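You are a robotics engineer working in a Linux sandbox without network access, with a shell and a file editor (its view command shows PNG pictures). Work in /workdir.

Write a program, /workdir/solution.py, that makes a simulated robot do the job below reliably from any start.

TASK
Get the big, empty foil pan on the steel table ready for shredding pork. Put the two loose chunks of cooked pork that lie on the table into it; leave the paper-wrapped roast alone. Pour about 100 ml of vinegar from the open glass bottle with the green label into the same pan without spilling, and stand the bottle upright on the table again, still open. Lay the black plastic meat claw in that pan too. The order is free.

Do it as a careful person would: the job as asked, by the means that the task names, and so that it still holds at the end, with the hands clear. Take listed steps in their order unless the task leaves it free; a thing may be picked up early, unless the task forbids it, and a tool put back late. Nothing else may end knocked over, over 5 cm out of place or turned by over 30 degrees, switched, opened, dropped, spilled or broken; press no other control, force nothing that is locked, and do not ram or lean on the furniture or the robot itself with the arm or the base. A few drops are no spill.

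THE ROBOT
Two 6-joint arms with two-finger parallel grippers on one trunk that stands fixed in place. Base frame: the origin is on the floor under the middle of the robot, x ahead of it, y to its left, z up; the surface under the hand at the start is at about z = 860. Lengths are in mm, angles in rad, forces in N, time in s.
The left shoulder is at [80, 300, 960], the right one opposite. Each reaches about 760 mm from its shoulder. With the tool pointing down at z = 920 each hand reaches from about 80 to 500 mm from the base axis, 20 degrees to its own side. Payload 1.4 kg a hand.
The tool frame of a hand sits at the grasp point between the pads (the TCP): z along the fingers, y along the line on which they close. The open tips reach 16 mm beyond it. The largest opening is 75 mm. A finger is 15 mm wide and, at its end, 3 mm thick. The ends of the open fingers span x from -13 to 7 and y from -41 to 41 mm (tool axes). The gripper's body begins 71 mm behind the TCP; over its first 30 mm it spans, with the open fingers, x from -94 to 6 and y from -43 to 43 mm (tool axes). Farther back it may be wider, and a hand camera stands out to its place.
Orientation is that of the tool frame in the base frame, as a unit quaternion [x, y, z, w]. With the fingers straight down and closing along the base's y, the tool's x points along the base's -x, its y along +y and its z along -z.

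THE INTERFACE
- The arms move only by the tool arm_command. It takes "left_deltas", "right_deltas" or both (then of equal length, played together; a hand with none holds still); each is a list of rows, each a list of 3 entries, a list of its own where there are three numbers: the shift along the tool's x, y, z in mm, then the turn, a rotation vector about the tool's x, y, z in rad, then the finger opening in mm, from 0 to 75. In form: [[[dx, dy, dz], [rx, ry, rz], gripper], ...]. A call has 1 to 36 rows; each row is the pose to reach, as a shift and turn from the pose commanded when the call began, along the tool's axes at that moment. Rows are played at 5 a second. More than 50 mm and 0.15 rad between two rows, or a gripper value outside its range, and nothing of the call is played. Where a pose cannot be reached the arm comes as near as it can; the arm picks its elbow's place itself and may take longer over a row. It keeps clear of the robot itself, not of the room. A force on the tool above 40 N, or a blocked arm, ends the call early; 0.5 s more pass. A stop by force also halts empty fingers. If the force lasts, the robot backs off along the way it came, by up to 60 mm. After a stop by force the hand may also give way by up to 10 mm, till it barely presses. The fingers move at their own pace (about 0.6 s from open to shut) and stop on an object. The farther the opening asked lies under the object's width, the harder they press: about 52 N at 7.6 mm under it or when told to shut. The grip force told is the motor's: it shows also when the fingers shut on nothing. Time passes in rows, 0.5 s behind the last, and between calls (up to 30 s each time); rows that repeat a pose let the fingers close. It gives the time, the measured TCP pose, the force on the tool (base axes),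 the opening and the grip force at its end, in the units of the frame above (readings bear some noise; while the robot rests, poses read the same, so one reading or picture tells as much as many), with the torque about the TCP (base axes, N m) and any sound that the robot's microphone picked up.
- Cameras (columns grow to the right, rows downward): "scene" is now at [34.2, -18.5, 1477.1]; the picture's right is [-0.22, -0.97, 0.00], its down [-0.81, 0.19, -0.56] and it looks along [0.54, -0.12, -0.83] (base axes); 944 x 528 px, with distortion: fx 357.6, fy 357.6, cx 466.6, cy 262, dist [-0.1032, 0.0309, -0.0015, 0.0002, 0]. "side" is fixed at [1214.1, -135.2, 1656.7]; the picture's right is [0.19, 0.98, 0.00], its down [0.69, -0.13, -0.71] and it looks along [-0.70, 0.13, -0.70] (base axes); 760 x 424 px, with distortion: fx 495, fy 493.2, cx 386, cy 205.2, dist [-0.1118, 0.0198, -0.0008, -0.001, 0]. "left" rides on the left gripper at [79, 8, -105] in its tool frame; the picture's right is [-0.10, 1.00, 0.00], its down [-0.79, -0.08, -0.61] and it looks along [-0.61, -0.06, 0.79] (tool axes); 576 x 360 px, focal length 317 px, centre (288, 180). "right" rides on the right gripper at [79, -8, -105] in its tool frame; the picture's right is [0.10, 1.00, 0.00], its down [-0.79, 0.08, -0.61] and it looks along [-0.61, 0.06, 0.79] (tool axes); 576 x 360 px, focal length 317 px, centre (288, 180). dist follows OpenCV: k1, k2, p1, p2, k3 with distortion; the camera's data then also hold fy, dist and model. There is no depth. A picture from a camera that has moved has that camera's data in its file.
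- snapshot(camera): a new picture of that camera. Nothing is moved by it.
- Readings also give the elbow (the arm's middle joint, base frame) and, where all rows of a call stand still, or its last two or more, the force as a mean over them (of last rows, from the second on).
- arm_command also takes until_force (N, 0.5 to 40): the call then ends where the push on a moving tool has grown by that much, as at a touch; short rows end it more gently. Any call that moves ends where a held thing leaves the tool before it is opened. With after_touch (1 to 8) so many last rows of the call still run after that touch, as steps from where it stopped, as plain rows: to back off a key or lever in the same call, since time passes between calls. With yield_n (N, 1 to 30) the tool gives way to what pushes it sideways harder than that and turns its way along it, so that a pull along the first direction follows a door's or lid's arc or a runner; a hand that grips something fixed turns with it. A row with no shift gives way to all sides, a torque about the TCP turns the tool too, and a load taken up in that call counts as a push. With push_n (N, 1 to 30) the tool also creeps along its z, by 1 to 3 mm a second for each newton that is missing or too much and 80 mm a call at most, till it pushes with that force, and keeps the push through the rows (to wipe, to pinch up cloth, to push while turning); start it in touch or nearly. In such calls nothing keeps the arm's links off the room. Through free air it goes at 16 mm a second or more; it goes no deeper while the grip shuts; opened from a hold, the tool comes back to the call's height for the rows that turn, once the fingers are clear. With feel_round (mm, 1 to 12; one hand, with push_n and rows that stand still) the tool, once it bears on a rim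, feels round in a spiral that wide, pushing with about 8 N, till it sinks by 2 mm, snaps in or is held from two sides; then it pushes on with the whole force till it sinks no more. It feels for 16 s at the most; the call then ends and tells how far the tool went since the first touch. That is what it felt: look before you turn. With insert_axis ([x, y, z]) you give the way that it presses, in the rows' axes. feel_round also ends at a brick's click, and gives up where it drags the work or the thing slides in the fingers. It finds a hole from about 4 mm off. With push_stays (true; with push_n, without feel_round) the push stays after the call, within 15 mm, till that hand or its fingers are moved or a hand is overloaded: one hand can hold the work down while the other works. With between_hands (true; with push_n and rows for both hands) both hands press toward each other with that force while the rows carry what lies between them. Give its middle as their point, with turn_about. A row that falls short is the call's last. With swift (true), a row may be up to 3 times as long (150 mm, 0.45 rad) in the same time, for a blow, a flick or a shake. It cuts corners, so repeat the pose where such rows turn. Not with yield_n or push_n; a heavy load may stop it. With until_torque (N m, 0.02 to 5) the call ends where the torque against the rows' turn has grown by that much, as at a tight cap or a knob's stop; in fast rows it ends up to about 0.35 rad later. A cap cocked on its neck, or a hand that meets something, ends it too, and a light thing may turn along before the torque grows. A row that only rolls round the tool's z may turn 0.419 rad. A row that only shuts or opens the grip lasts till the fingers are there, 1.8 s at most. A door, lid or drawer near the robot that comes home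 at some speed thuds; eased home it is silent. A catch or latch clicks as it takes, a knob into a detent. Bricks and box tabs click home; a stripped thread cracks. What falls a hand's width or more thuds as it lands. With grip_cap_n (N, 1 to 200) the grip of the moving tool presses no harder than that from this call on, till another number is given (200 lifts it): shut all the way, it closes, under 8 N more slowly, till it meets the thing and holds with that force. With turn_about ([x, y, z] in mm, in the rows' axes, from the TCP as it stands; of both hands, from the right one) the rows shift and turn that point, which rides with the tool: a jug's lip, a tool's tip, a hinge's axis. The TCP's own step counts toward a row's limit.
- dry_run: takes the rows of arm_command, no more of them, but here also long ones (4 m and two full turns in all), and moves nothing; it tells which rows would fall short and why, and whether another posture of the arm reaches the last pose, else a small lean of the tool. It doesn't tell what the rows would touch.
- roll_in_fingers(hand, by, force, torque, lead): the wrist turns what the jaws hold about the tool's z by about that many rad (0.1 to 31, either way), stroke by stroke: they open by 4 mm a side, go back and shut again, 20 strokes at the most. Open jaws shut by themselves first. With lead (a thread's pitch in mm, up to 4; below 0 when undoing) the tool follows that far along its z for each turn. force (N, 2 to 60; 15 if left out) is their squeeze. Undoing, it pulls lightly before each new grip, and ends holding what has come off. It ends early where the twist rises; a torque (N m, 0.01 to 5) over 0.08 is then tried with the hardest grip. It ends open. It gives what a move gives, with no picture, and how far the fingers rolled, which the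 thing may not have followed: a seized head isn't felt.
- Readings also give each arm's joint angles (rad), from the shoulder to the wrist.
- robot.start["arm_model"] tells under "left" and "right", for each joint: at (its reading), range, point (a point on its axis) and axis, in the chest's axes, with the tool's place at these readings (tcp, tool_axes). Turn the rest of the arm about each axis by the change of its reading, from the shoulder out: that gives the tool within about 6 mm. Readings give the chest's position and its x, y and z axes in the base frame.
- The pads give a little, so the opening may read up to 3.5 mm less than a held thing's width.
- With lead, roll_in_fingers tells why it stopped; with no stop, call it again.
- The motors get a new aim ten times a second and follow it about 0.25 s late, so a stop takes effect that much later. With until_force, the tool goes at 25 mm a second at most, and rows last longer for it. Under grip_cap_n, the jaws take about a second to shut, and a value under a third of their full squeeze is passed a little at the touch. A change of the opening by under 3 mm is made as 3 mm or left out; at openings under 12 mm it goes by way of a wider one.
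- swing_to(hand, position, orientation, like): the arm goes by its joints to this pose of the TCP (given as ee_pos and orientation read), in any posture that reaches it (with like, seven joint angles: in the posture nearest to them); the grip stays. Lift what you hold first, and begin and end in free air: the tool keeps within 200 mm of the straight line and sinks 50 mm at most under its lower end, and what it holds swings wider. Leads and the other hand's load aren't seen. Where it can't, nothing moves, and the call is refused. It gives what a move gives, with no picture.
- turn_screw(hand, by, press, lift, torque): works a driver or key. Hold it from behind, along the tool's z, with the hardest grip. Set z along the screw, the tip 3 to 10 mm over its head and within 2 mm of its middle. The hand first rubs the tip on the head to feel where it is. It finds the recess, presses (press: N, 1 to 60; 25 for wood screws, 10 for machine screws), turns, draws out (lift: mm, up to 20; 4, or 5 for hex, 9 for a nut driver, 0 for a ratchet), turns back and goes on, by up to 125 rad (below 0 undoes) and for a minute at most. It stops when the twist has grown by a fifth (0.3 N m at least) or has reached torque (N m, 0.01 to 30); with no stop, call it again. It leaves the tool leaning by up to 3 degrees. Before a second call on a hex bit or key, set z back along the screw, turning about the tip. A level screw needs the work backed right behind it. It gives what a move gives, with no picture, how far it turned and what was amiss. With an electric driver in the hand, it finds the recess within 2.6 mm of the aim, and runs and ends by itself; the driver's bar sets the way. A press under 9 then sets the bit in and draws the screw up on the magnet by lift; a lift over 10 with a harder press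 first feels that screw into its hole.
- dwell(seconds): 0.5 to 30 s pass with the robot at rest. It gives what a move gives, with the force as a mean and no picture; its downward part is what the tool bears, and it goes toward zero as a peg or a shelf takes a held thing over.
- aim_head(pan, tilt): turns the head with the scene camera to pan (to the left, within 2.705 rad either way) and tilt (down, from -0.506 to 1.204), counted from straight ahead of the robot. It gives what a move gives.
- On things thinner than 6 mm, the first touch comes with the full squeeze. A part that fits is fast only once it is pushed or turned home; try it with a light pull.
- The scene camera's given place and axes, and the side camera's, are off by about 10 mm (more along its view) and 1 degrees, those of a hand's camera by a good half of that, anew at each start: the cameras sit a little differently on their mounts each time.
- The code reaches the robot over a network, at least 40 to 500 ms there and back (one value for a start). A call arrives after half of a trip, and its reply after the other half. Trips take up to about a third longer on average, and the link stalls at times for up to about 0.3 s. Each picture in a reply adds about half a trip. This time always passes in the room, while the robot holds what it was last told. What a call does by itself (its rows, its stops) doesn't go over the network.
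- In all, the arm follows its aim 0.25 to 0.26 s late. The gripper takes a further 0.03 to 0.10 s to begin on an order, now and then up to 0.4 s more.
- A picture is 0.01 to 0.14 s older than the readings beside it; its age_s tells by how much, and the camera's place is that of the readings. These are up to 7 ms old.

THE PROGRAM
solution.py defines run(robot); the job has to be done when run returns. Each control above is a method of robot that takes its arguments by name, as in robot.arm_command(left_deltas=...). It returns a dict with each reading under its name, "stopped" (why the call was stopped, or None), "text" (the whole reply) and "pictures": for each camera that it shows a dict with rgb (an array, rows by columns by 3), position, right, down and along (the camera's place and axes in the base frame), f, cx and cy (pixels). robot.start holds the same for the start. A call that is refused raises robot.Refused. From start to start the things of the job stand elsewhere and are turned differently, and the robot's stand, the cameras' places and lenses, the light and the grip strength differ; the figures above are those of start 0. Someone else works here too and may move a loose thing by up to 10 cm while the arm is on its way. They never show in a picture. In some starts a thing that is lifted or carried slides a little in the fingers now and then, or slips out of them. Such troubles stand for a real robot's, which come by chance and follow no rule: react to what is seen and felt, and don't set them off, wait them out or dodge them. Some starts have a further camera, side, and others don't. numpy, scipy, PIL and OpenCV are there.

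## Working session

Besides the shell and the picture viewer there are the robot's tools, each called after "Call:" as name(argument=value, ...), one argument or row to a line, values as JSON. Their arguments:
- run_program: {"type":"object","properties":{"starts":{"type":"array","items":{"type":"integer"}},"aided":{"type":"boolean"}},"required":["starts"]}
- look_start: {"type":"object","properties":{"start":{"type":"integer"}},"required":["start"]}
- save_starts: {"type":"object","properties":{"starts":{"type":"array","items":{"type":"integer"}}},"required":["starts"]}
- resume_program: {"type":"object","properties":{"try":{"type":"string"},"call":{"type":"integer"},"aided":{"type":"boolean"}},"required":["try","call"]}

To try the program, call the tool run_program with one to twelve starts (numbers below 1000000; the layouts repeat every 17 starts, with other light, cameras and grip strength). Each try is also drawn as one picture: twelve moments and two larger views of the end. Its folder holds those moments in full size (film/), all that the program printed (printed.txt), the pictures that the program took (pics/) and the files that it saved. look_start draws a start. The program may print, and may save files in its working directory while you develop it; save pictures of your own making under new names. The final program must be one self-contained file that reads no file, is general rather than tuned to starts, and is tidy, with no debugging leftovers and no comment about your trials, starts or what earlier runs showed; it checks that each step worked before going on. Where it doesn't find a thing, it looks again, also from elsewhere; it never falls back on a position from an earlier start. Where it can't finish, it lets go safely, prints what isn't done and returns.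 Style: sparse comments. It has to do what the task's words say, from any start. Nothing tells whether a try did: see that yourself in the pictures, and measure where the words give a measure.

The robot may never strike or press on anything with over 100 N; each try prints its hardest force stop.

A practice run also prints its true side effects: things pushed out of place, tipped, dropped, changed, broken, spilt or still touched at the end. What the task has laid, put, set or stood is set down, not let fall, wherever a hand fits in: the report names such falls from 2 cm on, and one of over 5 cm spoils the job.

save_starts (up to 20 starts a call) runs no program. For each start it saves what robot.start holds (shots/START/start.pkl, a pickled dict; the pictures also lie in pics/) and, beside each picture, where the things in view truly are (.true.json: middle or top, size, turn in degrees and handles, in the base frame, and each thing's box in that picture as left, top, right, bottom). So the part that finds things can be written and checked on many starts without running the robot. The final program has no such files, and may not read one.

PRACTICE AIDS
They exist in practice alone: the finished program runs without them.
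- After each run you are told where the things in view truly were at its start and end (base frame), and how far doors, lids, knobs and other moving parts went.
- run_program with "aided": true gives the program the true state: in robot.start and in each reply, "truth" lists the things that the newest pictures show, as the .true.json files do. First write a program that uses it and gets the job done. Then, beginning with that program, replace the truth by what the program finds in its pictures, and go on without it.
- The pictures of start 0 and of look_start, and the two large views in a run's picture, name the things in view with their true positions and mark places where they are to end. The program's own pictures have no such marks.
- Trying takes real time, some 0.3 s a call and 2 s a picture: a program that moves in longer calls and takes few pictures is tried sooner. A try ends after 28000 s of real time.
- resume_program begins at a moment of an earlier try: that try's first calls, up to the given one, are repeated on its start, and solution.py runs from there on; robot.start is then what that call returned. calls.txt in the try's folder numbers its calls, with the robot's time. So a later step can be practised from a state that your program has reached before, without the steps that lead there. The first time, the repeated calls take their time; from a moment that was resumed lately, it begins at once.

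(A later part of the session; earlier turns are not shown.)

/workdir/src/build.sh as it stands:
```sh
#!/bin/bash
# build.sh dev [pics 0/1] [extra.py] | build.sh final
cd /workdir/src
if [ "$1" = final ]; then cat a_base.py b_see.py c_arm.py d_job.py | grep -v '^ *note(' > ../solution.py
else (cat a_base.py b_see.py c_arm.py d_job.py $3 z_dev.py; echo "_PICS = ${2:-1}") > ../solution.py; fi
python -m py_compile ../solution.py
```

View /tmp/a.png

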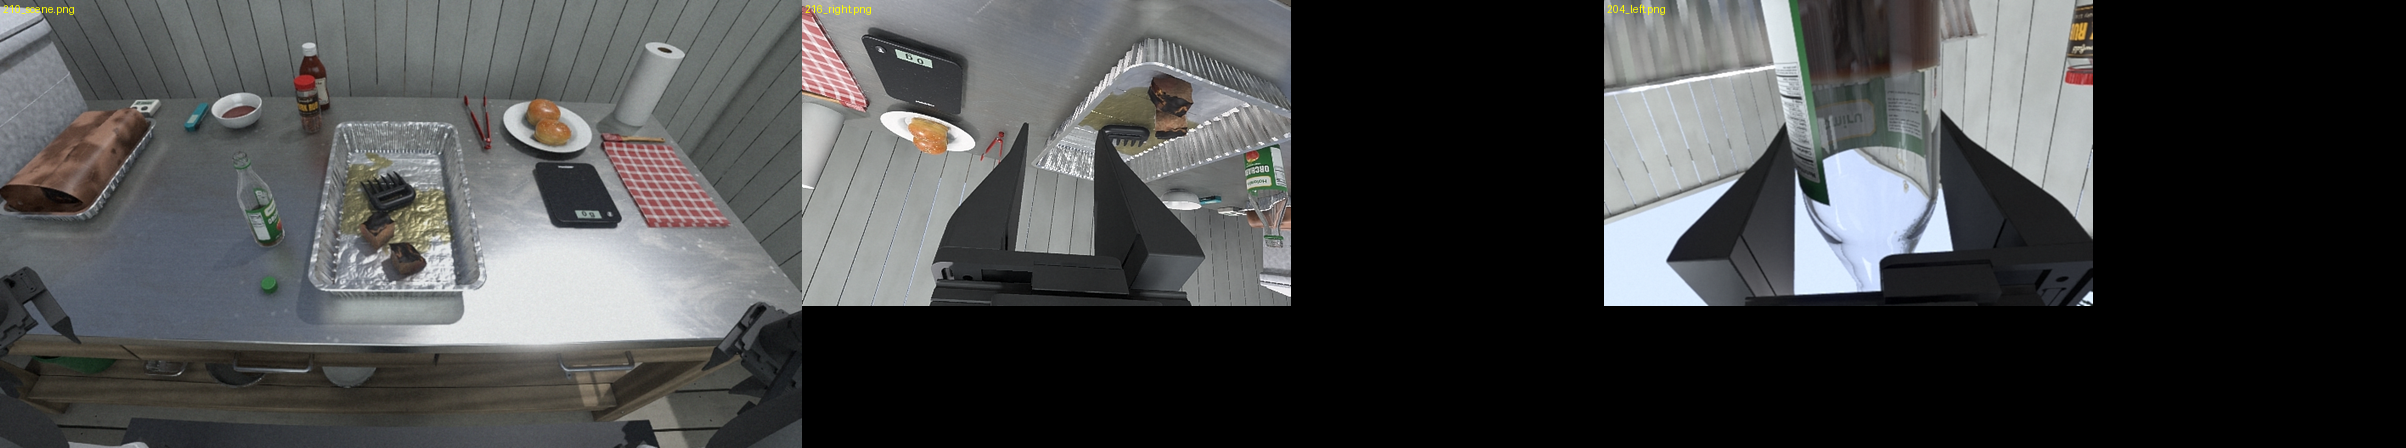

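```bash
cd /workdir && ls && cat build.sh && wc -l src/*.py && cat src/a_base.py src/b_see.py
```

```text
__pycache__
dev
pics
runs
shots
solution.py
src
start0cat: build.sh: No such file or directory
```

```bash
cd /workdir && cat src/c_arm.py
```

```text
# ---------------------------------------------------------------- moving

STIFFNESS = np.array([80., 80, 80, 10, 10, 10])  # N m / rad, from the shoulder out


class Setback(Exception):
    """A step did not go as planned."""


class Chain:
    """The kinematics of one arm in the base frame."""

    def __init__(self, start, side):
        model = start['arm_model'][side]
        self.used = [i for i, axis in enumerate(model['axis']) if np.linalg.norm(axis) > .5]
        origin, chest = np.array(start['chest position']), np.array(start['chest axes']).T
        self.rest = np.array(model['at'])[self.used]
        self.range = np.array(model['range'])[self.used]
        self.points = np.array(model['point'])[self.used] @ chest.T + origin
        self.axes = np.array([unit(model['axis'][i]) for i in self.used]) @ chest.T
        self.tcp = chest @ model['tcp'] + origin
        self.tool = Rotation.from_matrix(chest @ np.array(model['tool_axes']).T).as_matrix()

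    def pose(self, q):
        """The TCP, its axes and its Jacobian, for each row of joint angles."""
        R, t, points, axes = np.tile(np.eye(3), (len(q), 1, 1)), np.zeros((len(q), 3)), [], []
        for axis, point, angle in zip(self.axes, self.points, (q - self.rest).T):
            points.append(R @ point + t)
            axes.append(R @ axis)
            R = R @ rot(np.outer(angle, axis))
            t = points[-1] - R @ point
        p = R @ self.tcp + t
        return p, R @ self.tool, np.dstack([np.cross(axes, p - points), axes]).transpose(1, 2, 0)

    def solve(self, p, R, margin=0.):
        """Joint angles for rows of poses, and which of the poses they reach."""
        q, scale = np.tile(self.rest, (len(p), 1)), np.array([300, 300, 300, 1, 1, 1.])
        for _ in range(25):
            at, axes, J = self.pose(q)
            error, J = np.c_[p - at, rotvec(R @ axes.mT)] / scale, J / scale[:, None]
            if np.abs(error).max() < 3e-5:
                break
            step = (J.mT @ np.linalg.solve(J @ J.mT + 1e-4 * np.eye(6), error[..., None]))[..., 0]
            step /= np.maximum(1, 2 * np.abs(step).max(1, keepdims=True))
            q = np.clip(q + step, *(self.range + [margin, -margin]).T)
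        return q, np.abs(error).max(1) < 1e-3


class Arm:
    """Moves a soft arm: the sag under a load is fed forward, and what is left over is trimmed out."""

    def __init__(self, robot, side):
        self.robot, self.side, self.sign = robot, side, 1 if side == 'left' else -1
        self.chain = Chain(robot.start, side)
        self.read(robot.start)
        self.goal = self.sent = self.p, self.R
        self.trim, self.mount = np.zeros(6), np.zeros(3)
        self.load, self.opening = 0., 75.

    def read(self, reply):
        self.p = np.array(reply[self.side + '_ee_pos'], float)
        self.R = Rotation.from_quat(reply[self.side + '_orientation']).as_matrix()
        self.q = np.array(reply[self.side + '_joint angles'])[self.chain.used]
        self.width = reply[self.side + '_gripper_width']

    def heading(self, p):
        return bearing(p - self.chain.points[0])

    def reaches(self, p, R):
        return self.chain.solve(p, R, .04)[1]

    def outward(self, p, degrees):
        """Turns that lean the fingers away from the shoulder."""
        return rot(-np.radians(degrees)[:, None] * spin(self.heading(p))[..., 1])

    def leaning(self, p, R):
        """The pose with the least further lean outward that the arm reaches."""
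        axes = self.outward(p, np.arange(0, 44, 4)) @ R
        reached = self.reaches(np.tile(p, (len(axes), 1)), axes)
        if not reached.any():
            raise Setback('out of reach')
        return p, axes[reached.argmax()]

    def softness(self):
        """The sag of the TCP in mm per kg."""
        return 9.81e-3 * np.sum(self.chain.pose(self.q[None])[2][0, 2] ** 2 / STIFFNESS)

    def aim(self, p, R, load):
        """What to command so that the loaded tool comes to these poses."""
        q = self.chain.solve(p, R)[0]
        at, axes, J = self.chain.pose(q)
        raised, tipped, _ = self.chain.pose(q + 9.81e-3 * load[:, None] * J[:, 2] / STIFFNESS)
        return list(zip(p + raised - at + self.trim[:3], rot(self.trim[3:]) @ tipped @ axes.mT @ R))

    def send(self, poses, **options):
        rows, (p0, R0) = [], self.sent
        for p, R in poses:
            turn = rotvec(R0.T @ R)
            n = int(max(np.linalg.norm(p - p0) / 48, np.linalg.norm(turn) / .145)) + 1
            rows += [(p0 + (p - p0) * k / n, R0 @ rot(turn * k / n)) for k in range(1, n + 1)]
            p0, R0 = p, R
        for part in np.array_split(np.arange(len(rows)), (len(rows) + 35) // 36):
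            p0, R0 = self.sent
            deltas = [[(R0.T @ (rows[i][0] - p0)).tolist(), rotvec(R0.T @ rows[i][1]).tolist(), self.opening]
                      for i in part]
            reply = self.robot.arm_command(**{self.side + '_deltas': deltas}, **options)
            self.read(reply)
            self.sent = rows[part[-1]]
            if reply['stopped']:
                self.goal = self.sent = self.p, self.R
                self.trim[:] = 0
                raise Setback(reply['stopped'])

    def route(self, *stops, pace=1., rest=0):
        """Go through stops of (position, axes) or (position, axes, load in kg), easing into each."""
        poses = []
        for p, R, *load in stops:
            (p0, R0), load = self.goal, load[0] if load else self.load
            turn = rotvec(R0.T @ R)
            n = int(max(np.linalg.norm(p - p0) / 30, np.linalg.norm(turn) / .1, abs(load - self.load) / .25) / pace) + 1
            k = (1 - np.cos(np.pi * np.arange(1, n + 1) / n)) / 2
            poses += self.aim(p0 + np.outer(k, p - p0), R0 @ rot(np.outer(k, turn)), self.load + k * (load - self.load))
            self.goal, self.load = (p, R), load
        self.send(poses + poses[-1:] * rest)

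    def settle(self, tolerance=2., axes=(1, 1, 1), tries=3):
        for _ in range(tries):
            error = np.r_[(self.goal[0] - self.p) * axes, rotvec(self.goal[1] @ self.R.T)]
            if np.linalg.norm(error[:3]) < tolerance and np.linalg.norm(error[3:]) < tolerance / 100:
                return
            self.trim += np.clip(error, *np.outer([-1, 1], [15, 15, 15, .1, .1, .1]))
            self.route(self.goal)

    def fingers(self, opening, force=200.):
        self.opening = float(opening)
        self.send([self.sent] * 5, grip_cap_n=force)

    def holds(self, grip):
        return self.opening == 0 and grip.least < self.width < grip.most

    def check(self, grip):
        if not self.holds(grip):
            raise Setback('the fingers hold nothing')

    def look(self):
        view = View(self.robot.snapshot(camera=self.side)['pictures'][self.side])
        view.pos += self.R @ self.mount
        view.hide_fingers(self.p, self.R, self.width)
        return view

    def rise(self):
        p, R = self.goal
        self.route(self.leaning(np.r_[p[:2], max(p[2], TABLE + 135)], R))

    def park(self):
        """Go beside the trunk, out of the head's view."""
        self.trim[:], self.load = 0, 0.
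        self.route((np.array([200., self.sign * 500, TABLE + 160]), tool(self.sign * 55, 15)))

    def calibrate(self):
        first = View(self.robot.start['pictures'][self.side])
        view = self.look()
        self.mount = camera_shift(view, (view.grey + first.grey) / 2, self.p, self.R)
```

```bash
cd /workdir && cat src/d_job.py src/z_dev.py src/lg.py src/tr.py
```

```text
# ---------------------------------------------------------------- planning

def local(thing, points):
    """Points in a thing's own frame: x, y and the height over the table."""
    return np.moveaxis((points - thing.at) @ spin(thing.yaw), -1, 0)


def distance(thing, points):
    """Roughly how far points are from a thing, or from the pan's walls. Heights are surer, so they count double."""
    x, y, z = local(thing, points)
    if thing.kind == 'pan':
        aside, top = np.abs(box(x, y, *PAN_HALF, 40) + PAN_SLOPE * ramp(z, PAN_HEIGHT, 0) + 5) - 5, PAN_HEIGHT
    elif thing.kind == 'pork':
        aside, top = box(x, y, PORK_HALF + 4, PORK_HALF), PORK_HEIGHT
    elif thing.kind == 'claw':
        aside, top = box(x - 50, y, 63, 62, 15), 28
    else:
        aside, top = np.hypot(x, y) - BOTTLE_RADIUS, BOTTLE_HEIGHT
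    return np.maximum(aside, 2 * (z - top))


def clearance(things, points):
    return np.min([distance(thing, points).min(-1) for thing in things], 0)


def depth_in(pan, points):
    """How far points lie inside the pan's floor, seen from above."""
    return -box(*local(pan, points)[:2], *PAN_HALF - PAN_SLOPE)


def hand_points(opening):
    """Points on the fingers, the body and the camera (tool frame)."""
    finger = np.r_[path([[3, 3, 16], [2, 7, -2], [4, 13, -25], [8, 22, -50]], 8),
                   path([[-11, 3, 16], [-38, 6, -25], [-55, 16, -50]], 6)] + [0, opening / 2, 0]
    half = np.r_[finger, path([[6, 43, -71], [-94, 43, -71], [-94, 0, -71]], 7), [[98, 25, -92]]]
    return np.r_[half, half * [1, -1, 1]]


def outline(thing):
    """Points round a thing's foot, from its grasp point."""
    back, front, half = (-32, 32, 30) if thing.kind == 'pork' else (-13, 113, 62)
    corners = [[back, half, 0], [front, half, 0], [front, -half, 0], [back, -half, 0], [back, half, 0]]
    return path(corners, 25) @ spin(thing.yaw).T


Grip = namedtuple('Grip', 'height look opening force least most')
GRIPS = {'pork': Grip(30., 52., 75., 5., 35., 70.), 'claw': Grip(16., 45., 44., 20., 12., 30.)}
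CARRY = 110.


def floor_spots(pan, x, y):
    return pan.at + np.c_[x, y, 0 * x] @ spin(pan.yaw).T


def plan_grasp(arm, thing, others):
    """The best way to take a thing from above, as (merit, tool axes); the merit is -inf out of reach."""
    grip, pork = GRIPS[thing.kind], thing.kind == 'pork'
    side, lean, cant = combinations((0, 90, 180, 270) if pork else (90, 270), (12, 18, 25, 32),
                                    (0, -12, 12, -22, 22) if pork else (0,))
    p, heading = np.tile(thing.at + grip.height * UP, (len(side), 1)), arm.heading(thing.at)
    roll = wrap(heading - thing.yaw - side)
    R = tool(heading, lean, roll) @ rot(np.outer(np.radians(cant), [1, 0, 0]))
    hand = hand_points(grip.opening)
    room = clearance(others, p[:, None] + np.r_[hand, hand - [0, 0, 25]] @ R.mT)
    merit = np.minimum(room, 16) - .3 * lean - .4 * np.abs(cant) - 14 * pork * (side % 180 > 0) - .02 * np.abs(roll)
    merit[~(arm.reaches(p, R) & arm.reaches(p - grip.look * R[..., 2], R))] = -np.inf
    return merit.max(), R[merit.argmax()]


def plan_release(arm, thing, p, R, pan, others):
    """The tool's pose to set down, well inside the pan, a thing that was grasped at p, R."""
    x, y, swivel, lean = combinations(np.arange(-180, 181, 14.), np.arange(-77, 78, 14.), range(-90, 91, 30), (0, 7, 14, 21))
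    spots = floor_spots(pan, x, y)
    turns = arm.outward(spots, lean) @ spin(arm.heading(spots) - arm.heading(p) + swivel)
    foot = (outline(thing) - (p[2] - TABLE) * UP) @ turns.mT
    targets = spots - foot[..., 2].min(1)[:, None] * UP
    foot += targets[:, None]
    hand = targets[:, None] + hand_points(GRIPS[thing.kind].opening) @ (turns @ R).mT
    both = np.hstack([foot, hand])
    room = np.minimum(depth_in(pan, foot).min(1) + 5, clearance([pan], both))
    if others:
        room = np.minimum(room, 2 * clearance(others, both))
    far = np.linalg.norm(spots - arm.chain.points[0], axis=1)
    far -= 2 * x * np.sign(local(pan, arm.chain.points[0])[0]) * (thing.kind == 'pork')
    merit = np.minimum(room, 40) - .08 * far - .5 * (foot[..., 2].mean(1) - TABLE) - .02 * np.abs(swivel)
    order = np.argsort(-merit)
    order = order[room[order] > 0]
    for batch in np.array_split(order, len(order) // 200 + 1):
        reached = batch[arm.reaches(targets[batch] + 20 * UP, turns[batch] @ R)] if len(batch) else batch
        if len(reached):
            note('release', room[reached[0]], swivel[reached[0]], lean[reached[0]], targets[reached[0]])
            return targets[reached[0]], turns[reached[0]] @ R
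    raise Setback('no free place in the pan is within reach')


def excess(sip):
    """The ml that must stand over the bottle's lip for a sip of so many ml to run out."""
    return sip / 2 + np.sqrt(sip ** 2 / 4 + 44 * sip)


def plan_pour(arm, R, pan, others):
    """Where over the pan to hold the bottle, and the tool's axes with the bottle upright."""
    x, y, heading = combinations(np.arange(-180, 181, 20.), np.arange(-80, 81, 20.), -arm.sign * np.arange(30, 121, 10))
    spots = floor_spots(pan, x, y)
    p = spots - 135 * spin(heading + arm.sign * 90)[..., 0]
    axes = spin(heading - bearing(R[:, 2])) @ R
    askew = np.abs(heading - arm.heading(p - 165 * axes[..., 2]))
    merit = np.minimum(np.minimum(depth_in(pan, spots), depth_in(pan, p) + 50), 75) - np.abs(askew - 57)
    if others:
        merit += .5 * np.minimum(clearance(others, spots[:, None]), 45)
    merit[~(arm.reaches(p + 280 * UP, axes) & arm.reaches(p + 175 * UP, axes @ spin(-arm.sign * 105)))] = -np.inf
    if merit.max() < 20:
        raise Setback('the pan is out of reach for pouring')
    note('pour at', merit.max(), spots[merit.argmax()], p[merit.argmax()], heading[merit.argmax()])
    return p[merit.argmax()], axes[merit.argmax()]


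# ---------------------------------------------------------------- the job

WANTED = {'pan': 1, 'pork': 2, 'claw': 1, 'bottle': 1}
WORK_AREA = (570, 0), (250, 600)
DOSE, ML_PER_MM, ML_PER_DEGREE = 100., 3., 28.
BOTTLE = Grip(95., 62., 75., 200., 55., 71.)
BOTTLE_LEAN, BOTTLE_MASS = 75., .63


class Job:
    def __init__(self, robot):
        self.robot = robot
        self.arms = [Arm(robot, side) for side in ('left', 'right')]
        self.things, self.laid = [], []
        self.poured = 0.

    def all(self, kind):
        return [thing for thing in self.things if thing.kind == kind]

    def one(self, kind):
        if not self.all(kind):
            raise Setback(f'the {kind} is nowhere to be seen')
        return self.all(kind)[0]

    def arm_for(self, thing):
        return min(self.arms, key=lambda arm: np.linalg.norm(thing.at - arm.chain.points[0]))

    def in_pan(self, thing):
        return depth_in(self.one('pan'), thing.at) > -25

    def head_view(self, pan=0., tilt=.85):
        self.robot.aim_head(pan=pan, tilt=tilt)
        return View(self.robot.snapshot(camera='scene')['pictures']['scene'])

    def views(self):
        for pan, tilt in ((0, .85), (-.4, .95), (.4, .95)):
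            yield self.head_view(pan, tilt)
        for arm in self.arms[::-1]:
            arm.route(arm.leaning(np.array([290., arm.sign * 270, TABLE + 290]), tool(-arm.sign * 15, 0)))
            view = arm.look()
            arm.park()
            yield view

    def credible(self, found):
        """The sure finds, best first. Less proof is needed where the hand has left such a thing."""
        def proof(thing):
            return thing.score + .12 * any(
                laid.kind == thing.kind and np.linalg.norm(laid.at - thing.at) < 65 for laid in self.laid)
        return sorted((thing for thing in found if proof(thing) > .3), key=proof, reverse=True)

    def survey(self):
        """Find everything, from further viewpoints while something is missing."""
        finders = {'pan': find_pan, 'pork': find_pork, 'claw': find_claw, 'bottle': find_bottle}
        found = {kind: [] for kind in WANTED}
        for view in self.views():
            for kind, count in WANTED.items():
                if len(found[kind]) < count:
                    found[kind] = max(found[kind], self.credible(finders[kind](view, *WORK_AREA))[:count], key=len)
            self.things = sum(found.values(), [])
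            note('survey', self.things)
            if len(self.things) == sum(WANTED.values()):
                break

    def locate_pan(self):
        old = self.one('pan')
        found = find_pan(self.head_view(), old.at[:2], 130, old.yaw + np.arange(-24, 25, 3))
        note('pan', found)
        return found[0] if found and np.linalg.norm(found[0].at - old.at) > 20 else old

    def spot(self, arm, thing, reach):
        """Find a thing again in the hand's picture."""
        view = arm.look()
        if thing.kind == 'pork':
            found = [centre_pork(view, pork) for pork in find_pork(view, thing.at[:2], reach + 25, 1.25)]
        else:
            found = find_claw(view, thing.at[:2], reach + 15, 1.25, thing.yaw + np.arange(-16, 17, 2))
        note('spot', thing, found, arm=arm)
        seen = min(found, key=lambda f: np.linalg.norm(f.at - thing.at), default=None)
        if not seen or np.linalg.norm(seen.at - thing.at) > reach:
            raise Setback(f'the {thing.kind} is not where it was')
        return seen._replace(yaw=thing.yaw + wrap(seen.yaw - thing.yaw, 90 if thing.kind == 'pork' else 360))

    def pick(self, arm, thing, R):
        grip = GRIPS[thing.kind]
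        arm.opening = grip.opening
        sight = unit(UP * 1.5 - R[:, 2] + .5 * R[:, 0])
        for height, reach in ((CARRY, 55), (grip.look, 22), (grip.look, 9)):
            back = sight / sight[2] if height == CARRY else R[:, 2] / R[2, 2]
            arm.route(arm.leaning(thing.at + grip.height * UP + height * back, R))
            arm.settle(4 if height == CARRY else 2)
            seen = self.spot(arm, thing, reach)
            R, thing = spin(np.clip(seen.yaw - thing.yaw, -12, 12)) @ R, seen
        p = thing.at + grip.height * UP
        arm.route((p + 18 * R[:, 2] / R[2, 2], R), pace=.6)
        arm.settle(2)
        arm.route((p, R), pace=.4)
        arm.settle(2.5, tries=1)
        note('down', arm=arm)
        arm.fingers(0, grip.force)
        note('shut', arm=arm, look=True)
        arm.check(grip)
        return thing

    def set_down(self, arm, p, R, grip):
        arm.route(arm.leaning(p + CARRY * UP, R), pace=.7)
        arm.check(grip)
        arm.route((p + 25 * UP, R), pace=.6)
        arm.settle(3, axes=(1, 1, .5), tries=2)
        arm.route((p - 2 * UP, R, .05), pace=.3)
        note('placed', arm=arm, look=True)
        arm.check(grip)
        arm.fingers(min(75, arm.width + 18), grip.force)
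        note('open', arm=arm, look=True)
        arm.route((*arm.leaning(p + 50 * R[:, 2] / R[2, 2], R), 0), pace=.5)

    def put_in_pan(self, arm, thing, R):
        grip = GRIPS[thing.kind]
        others = [other for other in self.things + self.laid if other is not thing and other.kind != 'pan']
        thing = self.pick(arm, thing, R)
        p, R = arm.p, arm.goal[1]
        try:
            arm.route((*arm.leaning(p + CARRY * UP, R), .15), pace=.6)
            note('lifted', arm=arm, look=True)
            arm.check(grip)
            target, axes = plan_release(arm, thing, p, R, self.locate_pan(), others)
            self.set_down(arm, target, axes, grip)
        except Setback:
            if arm.holds(grip):
                arm.rise()
                self.set_down(arm, p, R, grip)
            raise
        self.laid.append(thing._replace(at=np.r_[target[:2], TABLE], yaw=thing.yaw + bearing((axes @ R.T)[:, 0])))

    def fill_pan(self):
        for _ in range(10):
            plans = []
            for thing in self.all('pork') + self.all('claw'):
                if not self.in_pan(thing):
                    arm = self.arm_for(thing)
                    merit, R = plan_grasp(arm, thing, [other for other in self.things if other is not thing])
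                    plans.append((merit + 20 * (thing.kind == 'pork'), arm, thing, R))
            note('plans', [(round(plan[0], 1), plan[2].kind) for plan in plans])
            merit, arm, thing, R = max(plans, key=lambda plan: plan[0], default=(-np.inf, None, None, None))
            if np.isinf(merit):
                return
            try:
                self.put_in_pan(arm, thing, R)
            except Setback as why:
                print('Setback:', why)
                arm.fingers(GRIPS[thing.kind].opening)
            arm.rise()
            arm.park()
            self.survey()

    def take_bottle(self, arm, bottle):
        """Grasp the bottle from the outer side, which keeps its lever on the soft wrist short."""
        heading = arm.heading(bottle.at) - arm.sign * 50
        ahead = spin(heading)[:, 0]
        foot, twist = bottle.at, np.eye(3)
        arm.opening = 75.
        arm.route((foot + 180 * UP - 190 * ahead, tool(heading, 45)))
        for back, rise, lean, reach in ((160, 50, 60, 40), (110, 15, 70, 20), (62, 0, BOTTLE_LEAN, 0), (62, 0, BOTTLE_LEAN, 0)):
            arm.route((foot + twist @ ((BOTTLE.height + rise) * UP - back * ahead), twist @ tool(heading, lean)))
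            arm.settle(3 if rise else 1.5)
            seen, axis, fit = fit_bottle(arm.look(), foot, reach)
            note('bottle', seen, axis, fit, arm=arm)
            if fit < .5 or np.linalg.norm((seen - foot)[:2]) > reach + 25:
                raise Setback('the bottle is not where it was')
            foot, twist = seen, rot(ahead * (np.cross(UP, axis) @ ahead))
        p, R = foot + twist @ (BOTTLE.height * UP + 4 * ahead), twist @ tool(heading, BOTTLE_LEAN)
        arm.route((p - 30 * ahead, R), pace=.5)
        arm.settle(1.5, tries=2)
        arm.route((p, R), pace=.4)
        arm.settle(1.5, tries=1)
        arm.fingers(0, BOTTLE.force)
        note('bottle shut', arm=arm, look=True)
        arm.check(BOTTLE)

    def leave_bottle(self, arm):
        arm.fingers(75)
        note('let go', arm=arm, look=True)
        p, R = arm.goal
        back = unit(R[:, 2] * [1, 1, 0])
        arm.route((p - 70 * back, R), pace=.4)
        arm.route((p - 150 * back + 70 * UP, tool(bearing(back), 50)))
        arm.park()

    def level(self, arm):
        """The ml in the upright bottle, from the vinegar's height against the label, or nan."""
        label, surface = gauge(arm.look(), arm.p, arm.R)
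        if np.isfinite(label):
            self.label = label
        return ML_PER_MM * (surface - self.label + LABEL_TOP)

    def weight(self, arm):
        """The grams in the hand, from its sag. Coming to rest from above and from below cancels the friction."""
        (p, R), load, heights = arm.goal, arm.load, []
        for extra in (.5, -.5) * 4:
            arm.route((p, R, load + extra), (p, R, load), pace=.7, rest=2)
            heights.append(arm.p[2])
        return 1000 * (load + (p[2] - np.mean(heights)) / arm.softness())

    def pour(self, arm, p, R):
        """Pour in sips, a little steeper each time, and measure with the bottle upright in between."""
        upright = p + 220 * UP, R
        arm.route(upright, pace=.5, rest=3)
        measure, full = self.level, self.level(arm)
        roll = 84 - (full - 300) / ML_PER_DEGREE
        if np.isnan(full):
            measure, full, roll = self.weight, self.weight(arm), 80.
        note('full', full, arm=arm)
        for _ in range(20):
            try:
                arm.route((p + 180 * UP, R @ spin(-arm.sign * (roll - 8))))
                arm.route((p + 175 * UP, R @ spin(-arm.sign * roll)), pace=.3, rest=12)
                note('tilted', roll, arm=arm, look=True)
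            except Setback as why:
                print('Setback:', why)
            arm.route(upright, rest=3)
            arm.check(BOTTLE)
            sip = full - measure(arm) - self.poured
            if np.isnan(sip):
                raise Setback('the level of the vinegar is out of sight')
            self.poured += sip
            arm.load -= sip / 1000
            note('sip', roll, sip, self.poured, arm=arm)
            if self.poured > DOSE - 6:
                return
            sip = max(sip, 0)
            roll += min(3, (excess(.8 * (DOSE - self.poured)) - excess(sip) + sip) / ML_PER_DEGREE)

    def stand_bottle(self, arm, p, R):
        arm.route((p + 135 * UP, R), pace=.5)
        arm.route((p + 25 * UP, R), pace=.5)
        arm.settle(3)
        note('above stand', arm=arm, look=True)
        arm.route((p, R), pace=.2)
        arm.route((p, R, 0), pace=.4)
        arm.settle(2, axes=(1, 1, 0))
        note('stood', arm=arm, look=True)

    def add_vinegar(self):
        for _ in range(4):
            arm = self.arm_for(self.one('bottle'))
            try:
                self.take_bottle(arm, self.one('bottle'))
                break
            except Setback as why:
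                print('Setback:', why)
                self.leave_bottle(arm)
                self.survey()
        else:
            return
        p, R = arm.p, arm.R
        self.label = LABEL_TOP - BOTTLE.height
        self.level(arm)
        label = self.label
        arm.trim[:] = 0
        try:
            arm.route((p, R, BOTTLE_MASS), (p + 135 * UP, R), pace=.5)
            arm.check(BOTTLE)
            self.pour(arm, *plan_pour(arm, R, self.locate_pan(), self.all('pork') + self.all('claw')))
        except Setback as why:
            print('Setback:', why)
        self.stand_bottle(arm, p + (label - self.label) * UP, R)
        self.leave_bottle(arm)
        self.survey()

    def undone(self):
        laid = [thing.kind for thing in self.things if self.all('pan') and self.in_pan(thing)]
        steps = {'both chunks of pork in the pan': laid.count('pork') == 2, 'the claw in the pan': 'claw' in laid,
                 f'100 ml of vinegar in the pan ({self.poured:.0f} ml poured)': abs(self.poured - DOSE) < 20,
                 'the bottle upright on the table': self.all('bottle')}
        return [step for step, done in steps.items() if not done]


def run(robot):
    job = Job(robot)
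    for arm in job.arms:
        arm.rise()
        arm.park()
        arm.calibrate()
    job.survey()
    job.fill_pan()
    job.add_vinegar()
    print('Not done: ' + '; '.join(job.undone()) if job.undone() else f'Done, with {job.poured:.0f} ml of vinegar.')


import pickle as _pk
np.set_printoptions(precision=2, suppress=True, linewidth=200)
_LOG = []
_R = [None]
class _Spy:
    def __init__(s, r): s.r = r; s.start = r.start; s.Refused = r.Refused; s.last = r.start; s.n = 0; s.truth = r.start.get('truth')
    def __getattr__(s, k):
        def f(**a):
            out = getattr(s.r, k)(**a); s.n += 1
            if k == 'snapshot':
                s.truth = out.get('truth', s.truth)
                _LOG.append(dict(tag='pic', cam=a['camera'], n=s.n, truth=out.get('truth'), pic={q: v for q, v in out['pictures'][a['camera']].items() if q != 'rgb'}))
            else:
                s.last = out
                odd = [l for l in out['text'].split('\n') if l and not l.startswith(('time', 'left', 'right', 'chest', 'head pan'))]
                if out['stopped'] or odd: _say('#%d TEXT %s %s' % (s.n, out['stopped'], odd), True)
            return out
        return f
_F = open('notes.txt', 'w')
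_print = print
def _say(s, loud=False):
    _F.write(s + '\n'); _F.flush()
    if loud: _print(s[:300])
def print(*a): _say(' '.join(str(k) for k in a), True)
def _fmt(x):
    if isinstance(x, Thing): return '%s(%.0f,%.0f y%.0f s%.2f)' % (x.kind, x.at[0], x.at[1], x.yaw, x.score)
    if isinstance(x, (list, tuple)): return '[' + ' '.join(_fmt(k) for k in x) + ']'
    if isinstance(x, (float, np.floating)): return '%.3f' % x
    return str(x)
def note(tag, *a, arm=None, look=False, head=False):
    r = _R[0]
    if look and _PICS: r.snapshot(camera=arm.side)
    if head and _PICS: r.snapshot(camera='scene')
    s = '#%d t%.0f %s %s' % (r.n, r.last['time'], tag, ' '.join(_fmt(x) for x in a))
    d = dict(tag=tag, a=[tuple(x) if isinstance(x, Thing) else x for x in a if not isinstance(x, list)], n=r.n, last={k: v for k, v in r.last.items() if k not in ('pictures', 'arm_model')})
    if arm:
        s += ' | p%s e%s r%s w%.1f f%.0f load%.3f' % (arm.p.round(1), (arm.p - arm.goal[0]).round(1), np.degrees(rotvec(arm.R @ arm.goal[1].T)).round(1), arm.width, r.last[arm.side + '_finger_force'], arm.load)
        d.update(p=arm.p, R=arm.R, q=arm.q, goal=arm.goal, sent=arm.sent, mount=arm.mount, load=arm.load, soft=arm.softness(), side=arm.side, width=arm.width)
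    _say(s); _LOG.append(d)
_run = run
def run(robot):
    _R[0] = _Spy(robot)
    try: _run(_R[0])
    finally: _pk.dump(_LOG, open('log.pkl', 'wb'))
# dev helper: load a run's log with pictures
import pickle,glob,numpy as np
from PIL import Image
for f in ('a_base.py','b_see.py','c_arm.py','d_job.py'): exec(open('/workdir/src/'+f).read())
np.set_printoptions(precision=2, suppress=True, linewidth=200)
def load(run):
    L=pickle.load(open(run+'/log.pkl','rb'))
    files=[f for f in sorted(glob.glob(run+'/pics/*.png'),key=lambda f:int(f.split('/')[-1].split('_')[0])) if not f.split('/')[-1].startswith('000')]
    pics=[d for d in L if d['tag']=='pic']
    assert len(files)==len(pics),(len(files),len(pics))
    for d,f in zip(pics,files): d['file']=f
    last=None
    for d in L:
        if d['tag']=='pic': last=d
        else: d['shot']=last
    return L
def view_of(d):
    s=d['shot']; v=View(dict(s['pic'],rgb=np.array(Image.open(s['file']).convert('RGB'))))
    v.rgb=np.array(Image.open(s['file']).convert('RGB'))
    if s['cam']!='scene': v.pos+=d['R']@d['mount']; v.hide_fingers(d['p'],d['R'],d['width'])
    return v
def true(d,name): return [t for t in d['shot']['truth'] or [] if name in t['name']]
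# tr.py run n0 n1 : truth of things at each picture
import sys
exec(open('lg.py').read())
L=load(sys.argv[1])
for d in L:
    if d['tag']=='pic' and int(sys.argv[2])<=d['n']<=int(sys.argv[3]):
        print(d['n'],d['file'].split('/')[-1],' '.join('%s%s y%d t%d'%(t['name'].split()[-1],[int(k) for k in t['centre']],t.get('yaw',0),t['tilt']) for t in d['truth'] if any(k in t['name'] for k in ('pork','pan','claw','condiment'))))
    if d['tag'] in('placed','open') and int(sys.argv[2])<=d['n']<=int(sys.argv[3]): print('   ',d['tag'],d['p'],'z',d['R'][:,2],'x',d['R'][:,0],'q',d['q'],d['last'][d['side']+'_force'])
```

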